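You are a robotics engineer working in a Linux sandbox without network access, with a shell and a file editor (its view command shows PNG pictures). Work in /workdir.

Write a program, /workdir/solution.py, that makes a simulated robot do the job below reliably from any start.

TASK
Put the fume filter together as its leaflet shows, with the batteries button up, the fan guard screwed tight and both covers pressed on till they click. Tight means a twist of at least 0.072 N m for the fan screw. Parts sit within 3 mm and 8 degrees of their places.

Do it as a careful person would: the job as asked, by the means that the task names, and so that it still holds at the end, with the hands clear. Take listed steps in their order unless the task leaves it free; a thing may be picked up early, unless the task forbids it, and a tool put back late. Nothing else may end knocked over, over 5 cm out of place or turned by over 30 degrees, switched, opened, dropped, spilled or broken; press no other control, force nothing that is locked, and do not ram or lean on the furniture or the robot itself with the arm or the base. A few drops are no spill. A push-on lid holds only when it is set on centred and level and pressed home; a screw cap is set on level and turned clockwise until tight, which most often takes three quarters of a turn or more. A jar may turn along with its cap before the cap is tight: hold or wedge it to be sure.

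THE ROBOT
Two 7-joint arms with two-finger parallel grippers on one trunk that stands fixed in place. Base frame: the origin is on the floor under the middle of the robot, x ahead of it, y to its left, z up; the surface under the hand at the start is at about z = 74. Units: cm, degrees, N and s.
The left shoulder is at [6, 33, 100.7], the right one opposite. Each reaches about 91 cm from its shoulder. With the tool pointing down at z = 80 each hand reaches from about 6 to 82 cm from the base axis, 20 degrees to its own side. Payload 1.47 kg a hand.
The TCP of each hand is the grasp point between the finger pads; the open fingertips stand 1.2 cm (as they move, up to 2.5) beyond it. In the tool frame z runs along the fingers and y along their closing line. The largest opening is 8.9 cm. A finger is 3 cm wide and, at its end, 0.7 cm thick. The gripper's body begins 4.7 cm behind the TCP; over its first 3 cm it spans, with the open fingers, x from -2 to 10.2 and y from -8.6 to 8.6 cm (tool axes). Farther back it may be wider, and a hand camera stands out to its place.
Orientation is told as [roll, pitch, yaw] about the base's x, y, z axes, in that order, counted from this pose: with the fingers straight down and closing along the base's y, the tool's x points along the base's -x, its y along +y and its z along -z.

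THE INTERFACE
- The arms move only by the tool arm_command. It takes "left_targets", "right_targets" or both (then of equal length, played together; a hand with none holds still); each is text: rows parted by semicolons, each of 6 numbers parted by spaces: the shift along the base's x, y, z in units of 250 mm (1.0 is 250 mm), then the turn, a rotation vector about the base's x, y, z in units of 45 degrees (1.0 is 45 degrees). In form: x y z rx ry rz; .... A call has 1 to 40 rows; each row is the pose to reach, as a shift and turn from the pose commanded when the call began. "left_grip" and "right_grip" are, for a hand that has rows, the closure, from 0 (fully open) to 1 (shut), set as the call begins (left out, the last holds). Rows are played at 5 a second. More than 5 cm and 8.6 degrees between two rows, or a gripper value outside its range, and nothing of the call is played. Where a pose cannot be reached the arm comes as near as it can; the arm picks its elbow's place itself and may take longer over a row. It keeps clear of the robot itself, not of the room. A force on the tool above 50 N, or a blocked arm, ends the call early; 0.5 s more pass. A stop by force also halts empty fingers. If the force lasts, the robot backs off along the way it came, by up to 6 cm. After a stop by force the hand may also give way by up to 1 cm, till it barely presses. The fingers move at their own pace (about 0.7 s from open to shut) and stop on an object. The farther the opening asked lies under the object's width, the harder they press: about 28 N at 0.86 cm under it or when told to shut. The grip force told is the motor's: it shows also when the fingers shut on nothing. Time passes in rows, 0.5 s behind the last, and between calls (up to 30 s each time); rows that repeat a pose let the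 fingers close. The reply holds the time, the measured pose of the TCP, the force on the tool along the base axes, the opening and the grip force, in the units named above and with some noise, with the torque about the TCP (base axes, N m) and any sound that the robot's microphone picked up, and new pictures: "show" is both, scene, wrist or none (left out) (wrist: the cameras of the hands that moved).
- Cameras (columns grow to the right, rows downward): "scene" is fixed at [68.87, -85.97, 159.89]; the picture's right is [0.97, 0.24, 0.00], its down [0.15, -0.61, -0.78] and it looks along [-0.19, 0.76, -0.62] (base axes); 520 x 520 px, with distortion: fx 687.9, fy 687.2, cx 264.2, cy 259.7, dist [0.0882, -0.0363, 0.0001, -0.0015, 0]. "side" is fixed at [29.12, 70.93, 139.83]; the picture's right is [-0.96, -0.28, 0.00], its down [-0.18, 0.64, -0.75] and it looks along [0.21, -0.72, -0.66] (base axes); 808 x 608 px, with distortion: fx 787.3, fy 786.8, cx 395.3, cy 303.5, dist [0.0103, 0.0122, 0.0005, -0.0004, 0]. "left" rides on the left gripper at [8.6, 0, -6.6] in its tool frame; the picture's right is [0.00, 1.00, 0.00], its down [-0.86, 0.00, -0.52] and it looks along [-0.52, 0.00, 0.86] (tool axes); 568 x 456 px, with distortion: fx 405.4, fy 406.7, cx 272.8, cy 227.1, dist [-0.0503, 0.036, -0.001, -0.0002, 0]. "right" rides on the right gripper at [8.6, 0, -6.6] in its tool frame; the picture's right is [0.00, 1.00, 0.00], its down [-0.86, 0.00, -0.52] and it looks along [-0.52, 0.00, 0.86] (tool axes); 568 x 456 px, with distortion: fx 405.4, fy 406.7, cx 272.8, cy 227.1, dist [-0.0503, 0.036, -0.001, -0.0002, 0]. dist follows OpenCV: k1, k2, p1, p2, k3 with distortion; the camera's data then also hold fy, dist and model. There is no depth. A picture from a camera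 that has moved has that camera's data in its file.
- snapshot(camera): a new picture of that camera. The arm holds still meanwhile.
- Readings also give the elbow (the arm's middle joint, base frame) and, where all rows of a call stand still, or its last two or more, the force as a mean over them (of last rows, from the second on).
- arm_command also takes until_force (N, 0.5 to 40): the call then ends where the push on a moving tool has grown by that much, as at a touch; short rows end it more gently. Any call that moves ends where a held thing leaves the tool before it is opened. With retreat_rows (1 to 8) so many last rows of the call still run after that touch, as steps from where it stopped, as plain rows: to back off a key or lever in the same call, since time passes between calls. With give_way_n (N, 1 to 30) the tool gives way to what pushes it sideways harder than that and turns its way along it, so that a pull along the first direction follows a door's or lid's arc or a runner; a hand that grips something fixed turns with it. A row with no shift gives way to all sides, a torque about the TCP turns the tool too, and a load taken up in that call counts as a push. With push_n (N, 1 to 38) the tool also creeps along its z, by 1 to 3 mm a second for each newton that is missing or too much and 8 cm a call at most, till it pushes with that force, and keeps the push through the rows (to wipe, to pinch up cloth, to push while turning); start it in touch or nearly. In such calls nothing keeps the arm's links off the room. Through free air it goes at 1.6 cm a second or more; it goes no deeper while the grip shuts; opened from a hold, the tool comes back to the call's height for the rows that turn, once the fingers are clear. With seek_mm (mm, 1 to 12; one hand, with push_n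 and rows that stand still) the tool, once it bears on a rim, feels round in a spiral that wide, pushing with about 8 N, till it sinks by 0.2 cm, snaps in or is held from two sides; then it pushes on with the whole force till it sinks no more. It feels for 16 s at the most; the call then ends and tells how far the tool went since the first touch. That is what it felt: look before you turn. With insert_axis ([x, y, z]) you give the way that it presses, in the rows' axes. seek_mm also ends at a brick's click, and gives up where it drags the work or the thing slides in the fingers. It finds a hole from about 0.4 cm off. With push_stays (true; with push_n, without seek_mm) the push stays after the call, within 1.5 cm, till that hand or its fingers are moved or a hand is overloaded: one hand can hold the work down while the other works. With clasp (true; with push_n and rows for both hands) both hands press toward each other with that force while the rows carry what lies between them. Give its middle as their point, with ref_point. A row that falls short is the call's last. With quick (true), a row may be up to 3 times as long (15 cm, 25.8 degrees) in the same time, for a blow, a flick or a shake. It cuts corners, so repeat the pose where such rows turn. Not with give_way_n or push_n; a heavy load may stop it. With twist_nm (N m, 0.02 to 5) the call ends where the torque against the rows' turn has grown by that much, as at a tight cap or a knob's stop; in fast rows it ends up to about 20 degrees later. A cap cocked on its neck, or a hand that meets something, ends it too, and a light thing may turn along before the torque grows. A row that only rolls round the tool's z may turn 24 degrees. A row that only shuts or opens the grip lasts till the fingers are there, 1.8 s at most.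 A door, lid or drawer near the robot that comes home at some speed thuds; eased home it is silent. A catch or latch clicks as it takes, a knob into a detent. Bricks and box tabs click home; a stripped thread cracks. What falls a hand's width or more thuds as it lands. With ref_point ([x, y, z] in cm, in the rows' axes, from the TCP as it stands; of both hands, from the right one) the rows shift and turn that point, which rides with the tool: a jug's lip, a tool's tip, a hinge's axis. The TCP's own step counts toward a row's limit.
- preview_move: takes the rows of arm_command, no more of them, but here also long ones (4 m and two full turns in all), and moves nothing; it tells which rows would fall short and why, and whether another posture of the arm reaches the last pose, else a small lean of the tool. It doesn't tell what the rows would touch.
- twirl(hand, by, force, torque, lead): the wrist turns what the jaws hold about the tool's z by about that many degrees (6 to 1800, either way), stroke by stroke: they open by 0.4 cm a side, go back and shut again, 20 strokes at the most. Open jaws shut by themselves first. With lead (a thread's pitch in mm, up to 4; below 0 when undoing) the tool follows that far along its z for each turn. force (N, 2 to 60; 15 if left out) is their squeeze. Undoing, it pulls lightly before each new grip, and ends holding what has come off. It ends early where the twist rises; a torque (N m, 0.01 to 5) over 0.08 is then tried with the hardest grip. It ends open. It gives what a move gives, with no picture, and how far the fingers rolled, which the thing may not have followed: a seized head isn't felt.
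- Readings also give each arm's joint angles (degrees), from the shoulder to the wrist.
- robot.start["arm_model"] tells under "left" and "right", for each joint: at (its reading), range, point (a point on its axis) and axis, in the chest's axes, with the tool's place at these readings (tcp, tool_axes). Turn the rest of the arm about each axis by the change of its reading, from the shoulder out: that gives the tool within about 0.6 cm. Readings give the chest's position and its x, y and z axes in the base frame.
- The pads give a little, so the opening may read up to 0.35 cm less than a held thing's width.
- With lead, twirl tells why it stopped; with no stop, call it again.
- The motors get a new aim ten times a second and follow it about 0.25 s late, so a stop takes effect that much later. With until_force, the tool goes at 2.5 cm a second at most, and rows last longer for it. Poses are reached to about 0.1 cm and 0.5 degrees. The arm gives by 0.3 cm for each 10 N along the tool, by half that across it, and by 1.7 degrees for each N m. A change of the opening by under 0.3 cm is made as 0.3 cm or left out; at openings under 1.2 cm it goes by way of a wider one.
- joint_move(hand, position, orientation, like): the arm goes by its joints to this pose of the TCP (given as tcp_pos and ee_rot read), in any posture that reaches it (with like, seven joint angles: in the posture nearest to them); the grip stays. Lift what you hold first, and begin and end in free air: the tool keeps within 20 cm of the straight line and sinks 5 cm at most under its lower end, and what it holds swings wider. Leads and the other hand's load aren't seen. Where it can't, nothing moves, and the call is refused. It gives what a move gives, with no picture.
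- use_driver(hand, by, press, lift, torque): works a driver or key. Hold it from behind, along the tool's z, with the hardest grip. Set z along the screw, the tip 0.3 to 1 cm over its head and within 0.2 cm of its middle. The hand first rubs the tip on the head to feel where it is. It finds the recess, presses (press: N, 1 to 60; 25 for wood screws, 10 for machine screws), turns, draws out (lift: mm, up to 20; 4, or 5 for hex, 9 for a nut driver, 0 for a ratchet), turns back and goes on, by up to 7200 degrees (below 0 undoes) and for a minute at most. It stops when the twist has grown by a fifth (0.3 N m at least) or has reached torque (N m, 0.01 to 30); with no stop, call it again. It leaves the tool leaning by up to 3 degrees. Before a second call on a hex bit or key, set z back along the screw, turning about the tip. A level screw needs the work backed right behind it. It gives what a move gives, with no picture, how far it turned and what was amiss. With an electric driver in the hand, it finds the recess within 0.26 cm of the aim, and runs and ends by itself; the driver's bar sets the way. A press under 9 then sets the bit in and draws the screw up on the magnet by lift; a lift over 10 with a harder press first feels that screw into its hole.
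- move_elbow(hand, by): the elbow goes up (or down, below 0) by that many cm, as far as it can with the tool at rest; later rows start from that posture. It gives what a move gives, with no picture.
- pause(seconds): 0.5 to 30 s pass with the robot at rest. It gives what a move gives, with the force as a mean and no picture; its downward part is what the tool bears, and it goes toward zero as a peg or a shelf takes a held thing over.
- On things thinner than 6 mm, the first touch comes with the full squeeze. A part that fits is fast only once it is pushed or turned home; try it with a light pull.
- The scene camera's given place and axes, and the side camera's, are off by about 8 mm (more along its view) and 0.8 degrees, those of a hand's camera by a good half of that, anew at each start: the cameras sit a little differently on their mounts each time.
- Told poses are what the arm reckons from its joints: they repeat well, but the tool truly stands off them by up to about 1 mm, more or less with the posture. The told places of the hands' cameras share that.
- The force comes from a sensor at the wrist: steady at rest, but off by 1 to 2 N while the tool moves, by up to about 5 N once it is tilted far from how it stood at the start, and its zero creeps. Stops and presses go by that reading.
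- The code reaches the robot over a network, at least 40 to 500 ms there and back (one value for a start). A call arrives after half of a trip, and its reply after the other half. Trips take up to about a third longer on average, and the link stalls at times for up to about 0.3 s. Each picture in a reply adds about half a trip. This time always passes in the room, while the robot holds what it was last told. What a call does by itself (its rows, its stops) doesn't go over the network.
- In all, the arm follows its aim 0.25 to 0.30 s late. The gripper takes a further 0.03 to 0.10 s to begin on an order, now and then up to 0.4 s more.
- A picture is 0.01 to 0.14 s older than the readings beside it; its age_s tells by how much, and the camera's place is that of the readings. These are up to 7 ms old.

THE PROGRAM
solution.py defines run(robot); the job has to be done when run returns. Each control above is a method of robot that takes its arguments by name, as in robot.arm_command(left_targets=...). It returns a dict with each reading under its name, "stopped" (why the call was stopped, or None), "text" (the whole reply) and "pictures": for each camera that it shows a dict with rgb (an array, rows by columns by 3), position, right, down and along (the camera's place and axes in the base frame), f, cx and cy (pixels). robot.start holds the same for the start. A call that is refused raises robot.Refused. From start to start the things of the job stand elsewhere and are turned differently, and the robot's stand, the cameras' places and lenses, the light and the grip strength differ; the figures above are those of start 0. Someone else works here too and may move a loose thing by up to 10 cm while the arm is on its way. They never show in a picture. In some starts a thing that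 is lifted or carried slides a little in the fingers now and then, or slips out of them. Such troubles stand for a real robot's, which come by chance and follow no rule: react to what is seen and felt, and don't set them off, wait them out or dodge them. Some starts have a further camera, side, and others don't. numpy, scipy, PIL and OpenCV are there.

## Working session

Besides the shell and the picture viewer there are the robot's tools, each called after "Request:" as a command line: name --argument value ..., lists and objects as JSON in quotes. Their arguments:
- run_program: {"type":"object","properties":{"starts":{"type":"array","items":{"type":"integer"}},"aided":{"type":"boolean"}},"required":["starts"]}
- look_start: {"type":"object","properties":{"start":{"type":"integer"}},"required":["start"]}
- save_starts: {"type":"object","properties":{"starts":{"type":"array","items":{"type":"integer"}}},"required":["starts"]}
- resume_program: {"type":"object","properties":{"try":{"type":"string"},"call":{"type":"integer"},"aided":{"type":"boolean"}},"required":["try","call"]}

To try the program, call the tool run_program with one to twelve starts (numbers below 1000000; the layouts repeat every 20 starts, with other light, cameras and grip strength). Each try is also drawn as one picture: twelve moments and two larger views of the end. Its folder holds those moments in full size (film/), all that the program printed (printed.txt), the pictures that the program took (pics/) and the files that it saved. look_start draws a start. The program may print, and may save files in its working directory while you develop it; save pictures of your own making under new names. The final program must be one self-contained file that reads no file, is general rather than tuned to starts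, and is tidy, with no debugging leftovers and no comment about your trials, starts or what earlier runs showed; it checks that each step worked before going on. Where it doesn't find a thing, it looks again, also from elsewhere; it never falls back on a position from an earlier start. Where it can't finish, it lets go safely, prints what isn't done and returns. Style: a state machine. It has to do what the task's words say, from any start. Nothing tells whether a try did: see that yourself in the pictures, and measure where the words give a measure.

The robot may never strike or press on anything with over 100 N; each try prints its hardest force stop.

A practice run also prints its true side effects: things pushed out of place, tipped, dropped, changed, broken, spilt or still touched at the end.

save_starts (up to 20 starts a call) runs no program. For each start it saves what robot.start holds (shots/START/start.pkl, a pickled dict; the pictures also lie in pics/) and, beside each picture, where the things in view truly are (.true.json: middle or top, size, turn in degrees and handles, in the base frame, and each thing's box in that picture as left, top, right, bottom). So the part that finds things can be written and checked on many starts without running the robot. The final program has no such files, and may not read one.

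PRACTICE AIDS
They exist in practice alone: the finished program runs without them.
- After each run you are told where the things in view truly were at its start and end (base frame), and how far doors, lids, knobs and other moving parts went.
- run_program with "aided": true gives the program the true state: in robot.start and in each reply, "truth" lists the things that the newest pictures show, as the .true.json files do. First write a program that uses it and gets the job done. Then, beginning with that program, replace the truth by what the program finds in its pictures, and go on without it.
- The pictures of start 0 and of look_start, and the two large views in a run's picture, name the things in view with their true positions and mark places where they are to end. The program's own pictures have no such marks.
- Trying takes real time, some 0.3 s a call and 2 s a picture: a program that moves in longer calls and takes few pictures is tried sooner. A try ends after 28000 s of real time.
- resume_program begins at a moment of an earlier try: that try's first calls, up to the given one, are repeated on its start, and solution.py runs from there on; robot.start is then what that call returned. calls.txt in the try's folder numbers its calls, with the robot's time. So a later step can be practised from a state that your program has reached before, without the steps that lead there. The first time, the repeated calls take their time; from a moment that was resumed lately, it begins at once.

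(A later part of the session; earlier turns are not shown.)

```bash
cd /workdir; ls; wc src/*.py; ls tmp | head -100; ls runs 2>/dev/null | tail -20
```

```text
bak
pics
runs
shots
solution.py
src
start0
tmp
   160    672   5826 src/a_geometry.py
   103    701   5130 src/b_robot_model.py
   357   2267  17472 src/c_vision.py
   214   1510  10878 src/d_things.py
   115    784   6048 src/e_calibration.py
   422   2837  23362 src/f_search.py
   283   1884  15103 src/g_planning.py
   303   1803  15114 src/h_arm.py
    13     32    241 src/head.py
   543   3119  27552 src/i_job.py
  2513  15609 126726 total
_all.py
base.py
build.py
cal.pkl
cal2.pkl
cal8.pkl
cam.py
collect.py
crop.py
d1.py
d2.py
d3.py
d4.py
dev.py
dls.py
e1.py
e2.py
e3.py
e4.py
e5.py
ed.py
exp1.py
fing.py
fit_housing.py
g3.pkl
h1.pkl
h2.pkl
h_a.py
h_b.py
h_c.py
hd.py
insp.py
kin.py
lg
lg.sh
lib.py
m.png
mont.py
o.png
o1.png
o2.png
opt.py
ov.py
pnp.py
rp.py
run1.py
run2.py
run3.py
screws.py
slides.py
sol_a.py
survey_run.py
t1.py
t2.py
t3.py
t_b1.py
t_b2.py
t_blk.py
t_cal.py
t_col.py
t_creep.py
t_d1.py
t_d2.py
t_d3.py
t_f4.py
t_f5.py
t_f6.py
t_fing.py
t_fing2.py
t_fing3.py
t_g.py
t_g1.py
t_g2.py
t_g3.py
t_h1.py
t_h2.py
t_h3.py
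t_h4.py
t_hole.py
t_i1.py
t_i2.py
t_i3.py
t_i4.py
t_lay.py
t_m1.py
t_m2.py
t_m3.py
t_m4.py
t_p.py
t_plan.py
t_plan2.py
t_plan3.py
t_post.py
t_r.py
t_s1.py
t_s2.py
t_s3.py
t_s4.py
t_s5.py
t_scr.py
031_start26
031_start27
032_start28
032_start29
032_start30
032_start31
032_start32
032_start35
032_start37
032_start38
033_start30
034_start30
035_start29
035_start32
035_start37
035_start38
036_start29
037_start29
038_start29
039_start29
```

```bash
cd /workdir; cat src/i_job.py
```

```text
# --------------------------------------------------------------------------- the job

@dataclass(eq=False)
class Step:
    """A part goes into its seat, which is given in the housing's frame."""
    kind: Kind
    seat: np.ndarray
    entry: float         # how far over its seat the part meets the rim
    slack: float         # how far over the place of letting go it counts as inside
    fall: float = 0.0    # how far over its seat it is let go
    part: Part = None    # the part, once it is in the seat
    tight: bool = False  # of a screw
    presses: int = 0     # how often the part was pressed on from above


def leaflet_steps():
    blocks = [(BATTERY, WELL_X, side * WELL_Y) for side in (1, -1)]
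    blocks += [(kind, x, 0) for kind, (x, _) in zip((FILTER, CARTRIDGE, CARTRIDGE), SLOTS)]
    return ([Step(kind, shift(x, y, -0.6), 3.6, 2.8) for kind, x, y in blocks]
            + [Step(FAN, shift(FAN_X, 0, 0.7), 0.4, 0.17), Step(GUARD, shift(FAN_X, 0, 1.28), 0.57, 0.17)]
            + [Step(SCREW, shift(FAN_X, side * SCREW_Y, 1.3), GUARD_TOP, 0.3, 1.0) for side in (1, -1)]
            + [Step(DRIVER, STAND, 3.0, 1.0), Step(BLUE_COVER, shift(-2.1, 0, 1.2), 2.0, 0.22),
               Step(GREEN_COVER, shift(WELL_X, 0, 1.2), 1.85, 0.22)])


class State(enum.Enum):
    CALIBRATE = enum.auto()
    SURVEY = enum.auto()
    PLAN = enum.auto()
    TAKE = enum.auto()
    DRIVE = enum.auto()
    FIT = enum.auto()
    PRESS = enum.auto()
    CHECK = enum.auto()
    SET_DOWN = enum.auto()
    LOCATE = enum.auto()
    REVIEW = enum.auto()
    RECOVER = enum.auto()
    FINISH = enum.auto()
    END = enum.auto()


FIRST_LOOKS = ((55, -6, 32), (55, -6, 42), (55, -18, 36), (55, 8, 36), (44, 0, 36))
CALIBRATION_VIEWS = ((90, 31, 28), (0, 0, 20), (90, 0, 18), (90, 31, 19), (180, 15, 20), (270, 0, 18),
                     (0, -15, 22), (180, 35, 22), (90, 50, 20), (225, 20, 20))
SURVEY_ATTITUDES = ((90, 31), (0, 5), (90, 0))
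PECKS = 0.13 * np.array([(1, 0), (-1, 0), (0.3, 1), (-0.3, -1), (2, 0), (-2, 0), (-1, 1), (1, -1)])
COVERS = (BLUE_COVER, GREEN_COVER)
MOST_SETBACKS = 10  # for each step
TIGHTENING = 0.11   # N m
MOST_OFF_AXIS = 0.9  # how far the driver may have slid off the tool's axis
TIGHT_TIP = 2.0     # the height of the driver's tip in a screw that is all the way down


class Job:
    """The state machine: each state is a method that returns the next state."""

    def __init__(self, robot):
        self.robot, self.world = robot, World()
        self.rig = Rig(robot, self.world)
        self.steps = leaflet_steps()
        self.state = State.CALIBRATE
        self.calibrated = False
        self.surveys = self.setbacks = self.redone = 0
        self.survey_due = 3                           # at so many setbacks all is looked over anew
        self.part = self.transfer = self.then = None  # what is being moved, how, and to what end
        self.located = None                           # a part that was lost and has just been found again

    @property
    def arm(self):
        return self.rig.arm

    @property
    def step(self):
        return next((step for step in self.steps if not step.part), None)

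    @property
    def loose_screws(self):
        return [step for step in self.steps if step.kind is SCREW and not step.tight]

    def planner(self, part):
        return Planner(self.world, part, {hand: arm.aim for hand, arm in self.rig.arms.items()})

    def run(self):
        while self.state is not State.END:
            checkpoint(self)  #DEV
            try:
                self.state = getattr(self, self.state.name.lower())()
            except (Trouble, self.robot.Refused) as trouble:
                print(f"{self.state.name.lower()}, {self.step.kind.name if self.step else 'end'}: {trouble}")
                note("TROUBLE", trouble)  #DEV
                self.setbacks += 1
                self.state = State.RECOVER
            if self.setbacks > MOST_SETBACKS and self.state is not State.END:
                self.state = State.FINISH if self.setbacks <= MOST_SETBACKS + 3 else State.END
        self.report()

    def report(self):
        undone = [step.kind.name for step in self.steps if not step.part]
        undone += ["tightening a screw"] * len(self.loose_screws)
        print("Not done: " + ", ".join(undone) if undone else "The fume filter is put together.")

    # ----- finding things

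    def calibrate(self):
        """Finds the housing, and from it how the cameras and fingers of both hands sit."""
        world, rig = self.world, self.rig
        for hand in reversed(HANDS):
            rig.arms[hand].set_opening(OPEN)
            rig.arms[hand].swing(parked(hand))
        rig.arm = rig.arms["right"]
        x, y, away = FIRST_LOOKS[self.setbacks % len(FIRST_LOOKS)]
        self.arm.swing(aimed_at(facing("right", 90, 31), np.array([x, y, DECK]), away))
        housing, match = spot_housing(self.arm.look())
        if match < 0.4:
            raise Trouble("the housing is not seen")
        world.housing, world.leaflet = housing, housing @ shift(0, 13.5, TABLE_TOP) @ turn(X, LEAFLET_SLOPE)
        for hand in HANDS:
            mount = rig.arms[hand].mount = Mount()
            poses = [aimed_at(facing(hand, yaw, pitch), world.housing[:3, 3], away + self.setbacks)
                     for yaw, pitch, away in CALIBRATION_VIEWS]
            poses = [pose for pose in poses if Space(world, hand).room(pose, OPEN) > 0.3][:6]
            housing = calibrate(rig.views_from(hand, poses), world.housing) if poses else None
            if housing is None:
                raise Trouble("the housing is not seen clearly")
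            if hand == "right":
                world.housing = housing
            mount.base = world.housing @ inverse(housing)
        self.calibrated, self.setbacks = True, 0
        return State.SURVEY

    def survey(self):
        """Looks over the whole bench, each time from other places, and takes stock of the loose parts."""
        world, rig, views = self.world, self.rig, []
        yaw, pitch = SURVEY_ATTITUDES[self.surveys % len(SURVEY_ATTITUDES)]
        end = 30 + 3 * (self.surveys % 4)
        for hand in sorted(HANDS, key=lambda hand: hand != self.arm.hand):
            spots = [(-SIDE[hand] * x, y, BOARD_TOP) for y, xs in ((4, (2, 16, end)), (-13, (end, 16, 2)))
                     for x in xs]
            poses = [rig.outlook(hand, yaw, pitch, spot, 28) for spot in place(world.housing, spots)]
            views += rig.views_from(hand, [pose for pose in poses if pose is not None])
        if self.surveys:
            world.follow(views)
        elif (foot := spot_leaflet(views, world.housing)) is not None:
            world.leaflet = foot
        self.surveys, self.survey_due, world.obstacles = self.surveys + 1, self.setbacks + 3, Boxes()
        world.parts = [part for part in world.parts if part.fitted
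                       or not (part is self.part or Search(world, part.kind, views, part).misses(part.pose))]
        self.part = None
        for kind in KINDS:
            self.take_stock(kind, views)
        if world.loose(self.step.kind) or world.lying_on_housing():
            return State.PLAN
        world.mishaps.clear()
        self.part = Part(self.step.kind, world.housing @ self.step.seat)
        if self.is_seated(self.step, self.part, rig.views_of(self.part.pose[:3, 3])):
            world.parts.append(self.part)
            return State.PRESS if self.part.kind in COVERS else self.step_done()
        self.part = None
        raise Trouble("the part is not found")

    def take_stock(self, kind, views):
        """Finds the parts of a kind in the views; a doubtful find is looked at from close by."""
        world, shunned = self.world, []
        if kind is DRIVER and not any(part.kind is DRIVER for part in world.parts):
            pose, merit = Search(world, kind, views).in_stand()
            note("driver", six(inverse(world.housing) @ pose), merit)  #DEV
            if merit > 0.3:
                world.parts.append(Part(kind, pose))
        thorough = self.surveys > 1 and kind is self.step.kind
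        while sum(part.kind is kind for part in world.parts) < kind.count and len(shunned) < 3:
            found = Search(world, kind, views).best(thorough or bool(shunned), shunned)
            if not found or found[1] < 0.15:
                return
            note("found", kind.name, six(inverse(world.housing) @ found[0]), round(found[1], 2))  #DEV
            part = Part(kind, found[0])
            world.parts.append(part)
            if not (found[1] > 0.5 and world.stands_plainly(part) or self.inspect(part)):
                world.parts.remove(part)
                shunned.append(found[0])

    def inspect(self, part, point=None, away=19):
        """Looks for a part from several sides, round a point or its last known place.
        Returns whether it is found."""
        point = part.pose[:3, 3] if point is None else point
        seats = [raised(self.world.housing @ step.seat, over) for step in self.steps
                 if step.kind is part.kind and not step.part for over in np.arange(0, step.entry, 1.4)]
        for _ in range(3):
            views = self.rig.views_of(point, away)
            search = Search(self.world, part.kind, views, part)
            hints = [pose for pose in [part.pose] + seats if np.linalg.norm(pose[:3, 3] - point) < 5]
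            found = views and search.near(point, hints)
            note("inspect", part.kind.name, found and (six(inverse(self.world.housing) @ found[0]), round(found[1], 2)))  #DEV
            if not found or found[1] < (0.4 if away < 25 else 0.2):
                return False
            part.pose = search.righted(found[0], views)
            for view in views: show(view, part.kind.edges, part.pose, "inspect")  #DEV
            if away < 25 and np.linalg.norm(part.pose[:3, 3] - point) < 1.5 + max(part.kind.size) / 2:
                return True
            point, away = part.pose[:3, 3], 19
        return False

    def locate(self):
        """Finds the part in hand again: in its seat, near its last place, or by a new survey."""
        world, part, step = self.world, self.part, self.step
        seat = world.housing @ step.seat
        if part.kind is step.kind and distance(part.pose, seat) < 8:
            views = self.rig.views_of(place(seat, part.kind.size[2] / 2 * Z))
            if self.is_seated(step, part, views):
                return State.PRESS if part.kind in COVERS else self.step_done()
        point = np.r_[part.pose[:2, 3], world.floor(part.pose[None, :3, 3], part) + 1]
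        if self.inspect(part, point) or self.inspect(part, point, 32):
            self.located = part
            return State.PRESS if step.presses < 2 and self.is_stuck(step, part) else State.PLAN
        return State.SURVEY

    def is_stuck(self, step, part):
        """Whether a part stands upright in a step's seat, well past the rim."""
        pose = inverse(self.world.housing @ step.seat) @ part.pose
        return (part.kind is step.kind and part.kind not in (FAN, GUARD, SCREW, DRIVER) and pose[2, 2] > 0.99
                and np.linalg.norm(pose[:2, 3]) < 0.3 and pose[2, 3] < step.entry - 0.8)

    def is_seated(self, step, part, views):
        """Whether the views show a part in a step's seat; if so, its pose is set to that."""
        if not views:
            return False
        self.world.follow(views)
        kind, seat = part.kind, self.world.housing @ step.seat
        search = Search(self.world, kind, views, part)
        if kind is SCREW:
            seated = self.world.has_screw(seat, views)
        elif kind is DRIVER:
            seat, merit = search.in_stand()
            seated = merit > 0.3
            note("seated?", six(inverse(self.world.housing) @ seat), round(merit, 2))  #DEV
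        else:
            pose, merit = search.fitted(seat, views, (0.1, 0.1, 0.3, 1.5, 1.5, 1.5))
            off, turned = (0.22, 2.5) if kind in COVERS + (FAN, GUARD) else (0.3, 5)
            seated = merit > 0.4 and distance(pose, seat) < off and swivel(pose, seat) < turned
            note("seated?", six(inverse(seat) @ pose), round(merit, 2)); show(views[0], kind.edges, pose, "seat")  #DEV
        if seated:
            part.pose = seat
        return seated

    def review(self):
        """Sees whether the guard, or else the bare fan, is still in its seat; if not, it is to fit again."""
        stack = [step for step in self.steps if step.kind in (FAN, GUARD) and step.part][-1:]
        screws = [step for step in self.steps if step.kind is SCREW and step.part]
        views = stack and self.rig.views_of(stack[0].part.pose[:3, 3])
        if not views or any(self.is_seated(step, step.part, views) for step in stack + screws):
            self.world.in_doubt = False
            return State.PLAN
        for step in screws:
            self.take_back(step)
        self.part, stack[0].part = stack[0].part, None
        self.part.fitted, self.world.in_doubt = False, self.part.kind is GUARD
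        self.redone += 1
        return State.PLAN if self.inspect(self.part) else State.SURVEY

    def take_back(self, step):
        self.world.parts.remove(step.part)
        step.part, step.tight = None, False
        self.redone += 1

    # ----- moving a part

    def plan(self):
        """Picks a transfer: into the seat, else to a better place, else of a neighbour out of the way.
        What lies on the housing is taken first."""
        step, lying = self.step, self.world.lying_on_housing()
        if step is None:
            return State.FINISH
        if self.world.in_doubt and not lying:
            return State.REVIEW
        planners = [self.planner(part) for part in lying[:1] or self.world.loose(step.kind)]
        if not planners or self.setbacks >= self.survey_due:
            self.part = None
            return State.SURVEY
        self.part, goal = planners[0].part, raised(step.seat, step.fall)
        ready = self.part.kind is step.kind and (step.kind is DRIVER or not (lying[1:] or self.world.in_doubt))
        self.transfer, self.then = None, State.DRIVE
        if ready and step.kind is DRIVER and self.loose_screws:
            self.transfer = planners[0].driving([screw.part.pose for screw in self.loose_screws])
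        if ready and not self.transfer:
            self.transfer, self.then = cheapest(planner.fitting(goal) for planner in planners), State.FIT
        if not self.transfer:
            near = [part for part in self.world.parts if not part.fitted and part.kind not in (self.part.kind, DRIVER)
                    and part.boxes.gap(self.part.boxes, 5) < 4]
            planners += map(self.planner, sorted(near, key=lambda part: distance(part.pose, self.part.pose)))
            stagings = (planner.staging(self.seat_of(planner.kind)) for planner in planners)
            self.transfer, self.then = next(filter(None, stagings), None), State.SET_DOWN
        if not self.transfer:
            raise Trouble("there is no way to take the part")
        self.part = self.transfer.part
        t = self.transfer; note("plan", self.part.kind.name, t.hand, self.then.name, "tilt", round(t.grip.tilt), "w", t.grip.width, round(t.opening, 1), "cost", round(t.cost, 2), six(inverse(self.world.housing) @ t.pose), six(t.goal))  #DEV
        return State.TAKE

    def seat_of(self, kind):
        return next(raised(step.seat, step.fall) for step in self.steps if step.kind is kind and not step.part)

    def sight(self, slack):
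        """Looks at the part that is to be taken, and moves the grip along with it. Returns whether it is seen."""
        transfer, view = self.transfer, self.arm.look()
        pose, merit = Search(self.world, self.part.kind, [view], self.part).track(transfer.pose, [view])
        note("sight", six(shift(*-transfer.pose[:3, 3]) @ pose @ inverse(transfer.pose) @ shift(*transfer.pose[:3, 3])), round(merit, 2)); show(view, self.part.kind.edges, pose, "sight")  #DEV
        seen = merit > (0.3 if self.part.kind is DRIVER else 0.4) and distance(pose, transfer.pose) < slack
        if seen:
            transfer.take = pose @ inverse(transfer.pose) @ transfer.take
            transfer.pose = self.part.pose = pose
        return seen

    def take(self):
        """Goes to the part by sight, grips it and lifts it."""
        transfer, rig, planner = self.transfer, self.rig, self.planner(self.part)
        rig.use(transfer.hand)
        arm = self.arm
        self.world.mishaps.append(transfer)
        arm.set_opening(transfer.opening)
        rig.travel(planner.hover(transfer.take, transfer.opening))
        located, self.located = self.located, None
        if not self.sight(1.0) and self.part is not located:  # something may hide it from here
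            raise Trouble("the part is not where it was")
        if planner.room_to_take(transfer.hand, transfer.take, transfer.grip.width, transfer.opening) < 0.08:
            self.setbacks += 0.5
            return State.PLAN
        if arm.feel(raised(transfer.take, 0.5), 4, 1.0):
            raise Trouble("the fingers met something")
        self.sight(0.4)
        if self.part.kind is SCREW:  # it is so low that the fingertips have to touch what it lies on
            arm.steer(raised(transfer.take, 0.3), 2)
            if arm.feel(raised(arm.aim, -0.6), 2, 0.15):
                transfer.pose = raised(transfer.pose, arm.tool[2, 3] - transfer.take[2, 3])
        else:
            arm.steer(transfer.take, 1, until_force=4)
        note("at take", six(inverse(transfer.take) @ arm.tool))  #DEV
        rig.grasp(transfer)
        self.world.mishaps.clear()
        arm.glide(raised(arm.aim, 4.0 if self.part.kind is DRIVER else 3.0), 1.5)
        return self.then

    def set_down(self):
        """Stands the held part on a free place."""
        rig = self.rig
        goal = self.world.housing @ self.transfer.goal
        rig.come_down(rig.carrying(goal, 1.5))
        self.arm.glide(rig.carrying(goal, 0.9), 0.5, until_force=3)
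        if rig.lower(goal, 2, beyond=0.9) > 0.8:
            self.world.obstacles += rig.part.kind.boxes.at(goal).grown(1.0)
            raise Trouble("something is in the way")
        rig.release()
        self.setbacks += 0.5
        rig.rise()
        return State.PLAN if self.inspect(self.part) else State.LOCATE

    def aim_point(self, view):
        """The pose at which the held part is to be let go, as a view from over the seat shows it."""
        world, step, load = self.world, self.step, self.rig.load.at(view.tool).grown(0.1)
        if step.kind is not DRIVER:
            world.follow([view], self.part, load)
        goal = world.housing @ self.transfer.goal
        if step.kind is SCREW:
            hole = world.screw_hole(goal, [view], load)
            if hole is None:
                raise Trouble("the guard is not seen in its seat")
            goal = placed_at(goal, hole + (step.fall - step.entry - SCREW_TIP) * Z)
        return goal

    def fit(self):
        """Brings the held part over its seat, aims by sight, lowers it by feel and lets go."""
        rig, arm, step = self.rig, self.arm, self.step
        rim = step.entry - step.fall
        for attempt in range(3):
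            views = rig.come_down(rig.carrying(self.world.housing @ self.transfer.goal, rim + 1.0))
            if not rig.hold_seen and step.kind is not DRIVER:  # the driver has no other place to go
                raise Trouble("the part is not seen in the fingers")
            goal = self.aim_point(views[-1])
            if rig.slid or attempt:
                rig.gauge(raised(goal, rim), views)
            if Space(self.world, arm.hand, self.part).room(rig.carrying(goal, step.slack), arm.width) < 0:
                raise Trouble("the part has slid too far in the fingers")
            arm.steer(rig.carrying(goal, rim + 0.25), until_force=4)
            note("aimed", six(shift(*-goal[:3, 3]) @ rig.held @ inverse(goal) @ shift(*goal[:3, 3])))  #DEV
            arm.sounds = ""
            if self.insert(goal, rim):
                return self.let_go(goal)
            arm.glide(raised(arm.aim, goal[2, 3] + rim + 1.0 - rig.held[2, 3]), 1.0)
        raise Trouble("the part does not go in")

    def insert(self, goal, rim):
        """Lowers the held part into its seat, feeling round where it is caught. Returns whether it is in."""
        rig, arm, kind = self.rig, self.arm, self.part.kind

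        def goes_in():
            return (rig.lower(goal, 2, rim, -0.1) if kind is SCREW else rig.lower(goal, 3, rim)) < self.step.slack

        ahead = frame(Z, np.cross(Z, arm.tool[:3, 2]) + 1e-9)[:3, :2]
        for peck in PECKS if kind is SCREW else ():  # dragged over the guard, it would turn in the fingers
            if goes_in():
                return True
            arm.look()  #DEV
            arm.glide(raised(arm.aim, goal[2, 3] + rim + 0.4 - rig.held[2, 3]), 0.5)
            arm.steer(rig.carrying(shift(*ahead @ peck) @ goal, rim + 0.2), 2)
            note("peck", six(shift(*-goal[:3, 3]) @ rig.held @ inverse(goal) @ shift(*goal[:3, 3])))  #DEV
        if goes_in():
            return True
        arm.look()  #DEV
        sunk = arm.play([arm.aim], push_n=3 if kind is SCREW else 8, seek_mm=5 if kind is DRIVER else 2.5)
        note("sought", six(shift(*-goal[:3, 3]) @ rig.held @ inverse(goal) @ shift(*goal[:3, 3])), arm.reading["text"].split("chest axes")[1][70:])  #DEV
        return sunk and kind in COVERS and rig.held[2, 3] < goal[2, 3] + 0.6 or goes_in()

    def let_go(self, goal):
        """Lets go of the part in its seat: a screw close over its thread, a cover after a push."""
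        rig, arm, kind = self.rig, self.arm, self.part.kind
        if kind is SCREW:
            thread = self.world.housing @ self.step.seat
            arm.glide(shift(*(thread - goal)[:2, 3] / 2) @ arm.aim, 0.1, until_force=2)
            rig.lower(raised(goal, -0.75), 1.5, beyond=0.0)
        clicked = kind in COVERS and arm.press((12, 22))
        rig.release()
        return self.step_done() if clicked else State.PRESS if kind in COVERS else State.CHECK

    def press(self):
        """Presses a part that has not gone home yet, with the shut fingers on its middle."""
        rig, arm, step = self.rig, self.arm, self.step
        top = place(self.world.housing @ step.seat, step.kind.size[2] / 2 * Z)
        pose = placed_at(facing(arm.hand, 90), top + fingertip(0) * Z)
        step.presses += 1
        rig.rise()
        arm.set_opening(0)
        rig.travel(raised(pose, 4))
        arm.sounds = ""
        arm.feel(raised(pose, -0.5), 3)
        home = arm.press((20, 30, 38) if step.kind in COVERS else (8,)) or arm.tool[2, 3] - pose[2, 3] < 0.1
        arm.glide(raised(pose, 6), 2.0)
        arm.set_opening(OPEN)
        if not home:
            raise Trouble("the part does not go home")
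        return self.step_done() if step.kind in COVERS else State.CHECK

    def check(self):
        """Sees whether the part that was let go is in its seat."""
        if not self.is_seated(self.step, self.part, [self.arm.look()]):
            raise Trouble("the part is not seen in its seat")
        return self.step_done()

    def step_done(self):
        if self.part.kind is DRIVER and self.loose_screws:
            self.setbacks += 1
            for step in self.loose_screws:
                if not self.is_seated(step, step.part, self.rig.views_of(step.part.pose[:3, 3])):
                    self.take_back(step)
        else:
            self.part.fitted, self.step.part = True, self.part
            self.setbacks, self.survey_due = self.redone, self.redone + 3
        self.part = self.transfer = None
        return State.PLAN

    # ----- screws

    def drive(self):
        """Tightens the screws with the driver in the hand; it then goes back into its stand."""
        for step in self.loose_screws:
            for _ in range(4):
                if step.tight or not self.aim_driver(step.part.pose):
                    break
                step.tight = self.turn_screw()
        return State.FIT

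    def aim_driver(self, screw):
        """Sets the driver's tip over the head of the screw at a pose. Returns whether that could be done."""
        rig, arm, world, planner = self.rig, self.arm, self.world, self.planner(self.part)
        head = place(screw, -SCREW_TIP * Z)
        hover = planner.pointing(arm.hand, head + 2 * Z, rig.hold)
        if hover is None:
            return False
        views = rig.come_down(hover)
        if not rig.hold_seen or angle_between(rig.hold[:3, 2], -Z) > 3:
            return False
        load = rig.load.at(views[-1].tool).grown(0.1)
        world.follow(views[-1:], self.part, load)
        hole = world.screw_hole(screw, views[-1:], load)
        if hole is None or looks_empty(views[-1], hole):
            return False
        beside = planner.pointing(arm.hand, hole + 1.6 * world.housing[:3, 0], rig.hold)
        if rig.slid and beside is not None:
            rig.gauge(beside @ rig.hold, views)
        pose = planner.pointing(arm.hand, np.r_[hole[:2], head[2] + 0.6], rig.hold)
        note("driver hold", six(rig.hold @ turn(X, 180)))  #DEV
        if pose is None or abs(rig.hold[0, 3]) > MOST_OFF_AXIS:
            return False
        arm.steer(pose, until_force=4)
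        return True

    def turn_screw(self):
        """Drives the screw under the driver's tip. Returns whether it ends all the way down and tight."""
        rig, arm = self.rig, self.arm
        start = arm.aim
        stopped = arm.call("use_driver", hand=arm.hand, by=3600, press=10, lift=4, torque=TIGHTENING)
        arm.commanded = arm.told
        note(arm.reading["text"].split("chest axes")[1][70:], "tip", place(inverse(self.world.housing) @ rig.held, DRIVER_TIP * Z))  #DEV
        down = abs(place(rig.held, DRIVER_TIP * Z)[2] - self.world.level(TIGHT_TIP)) < 0.3
        arm.glide(raised(arm.aim, start[2, 3] + 2.5 - arm.aim[2, 3]), 1.0)
        arm.swing(raised(start, 2.5))
        return down and "twist has grown" in (stopped or "")

    # ----- setbacks and the end

    def recover(self):
        """Sets a held part down for a new grip, where that can be done; else looks for the part again."""
        rig = self.rig
        if not self.calibrated:
            return State.CALIBRATE
        self.world.in_doubt |= self.step is not None and self.step.kind is GUARD
        if rig.part and not self.arm.gripped:
            rig.lose()
        rig.rise()
        if not rig.part:
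            self.arm.set_opening(OPEN)
            return State.LOCATE if self.part else State.PLAN
        self.transfer.take, self.transfer.pose = self.arm.tool, rig.held
        planner = self.planner(rig.part)
        placings = () if rig.part.kind is DRIVER else planner.placings(self.seat_of(rig.part.kind))
        transfer = next(filter(None, (planner.putting(self.transfer, goals) for goals in placings)), None)
        if transfer:
            self.transfer, self.then = transfer, State.SET_DOWN
        return self.then

    def finish(self):
        """Lets go of what is still held, where it bears on something, and takes the hand aside."""
        rig = self.rig
        if rig.part and self.arm.gripped:
            self.arm.feel(raised(self.arm.aim, self.world.level(TABLE_TOP) - rig.held[2, 3]), 3, 1.0)
            rig.release()
        rig.part = None
        if self.calibrated:
            rig.rise()
            rig.travel(parked(self.arm.hand))
        return State.END


def run(robot):
    Job(robot).run()
```

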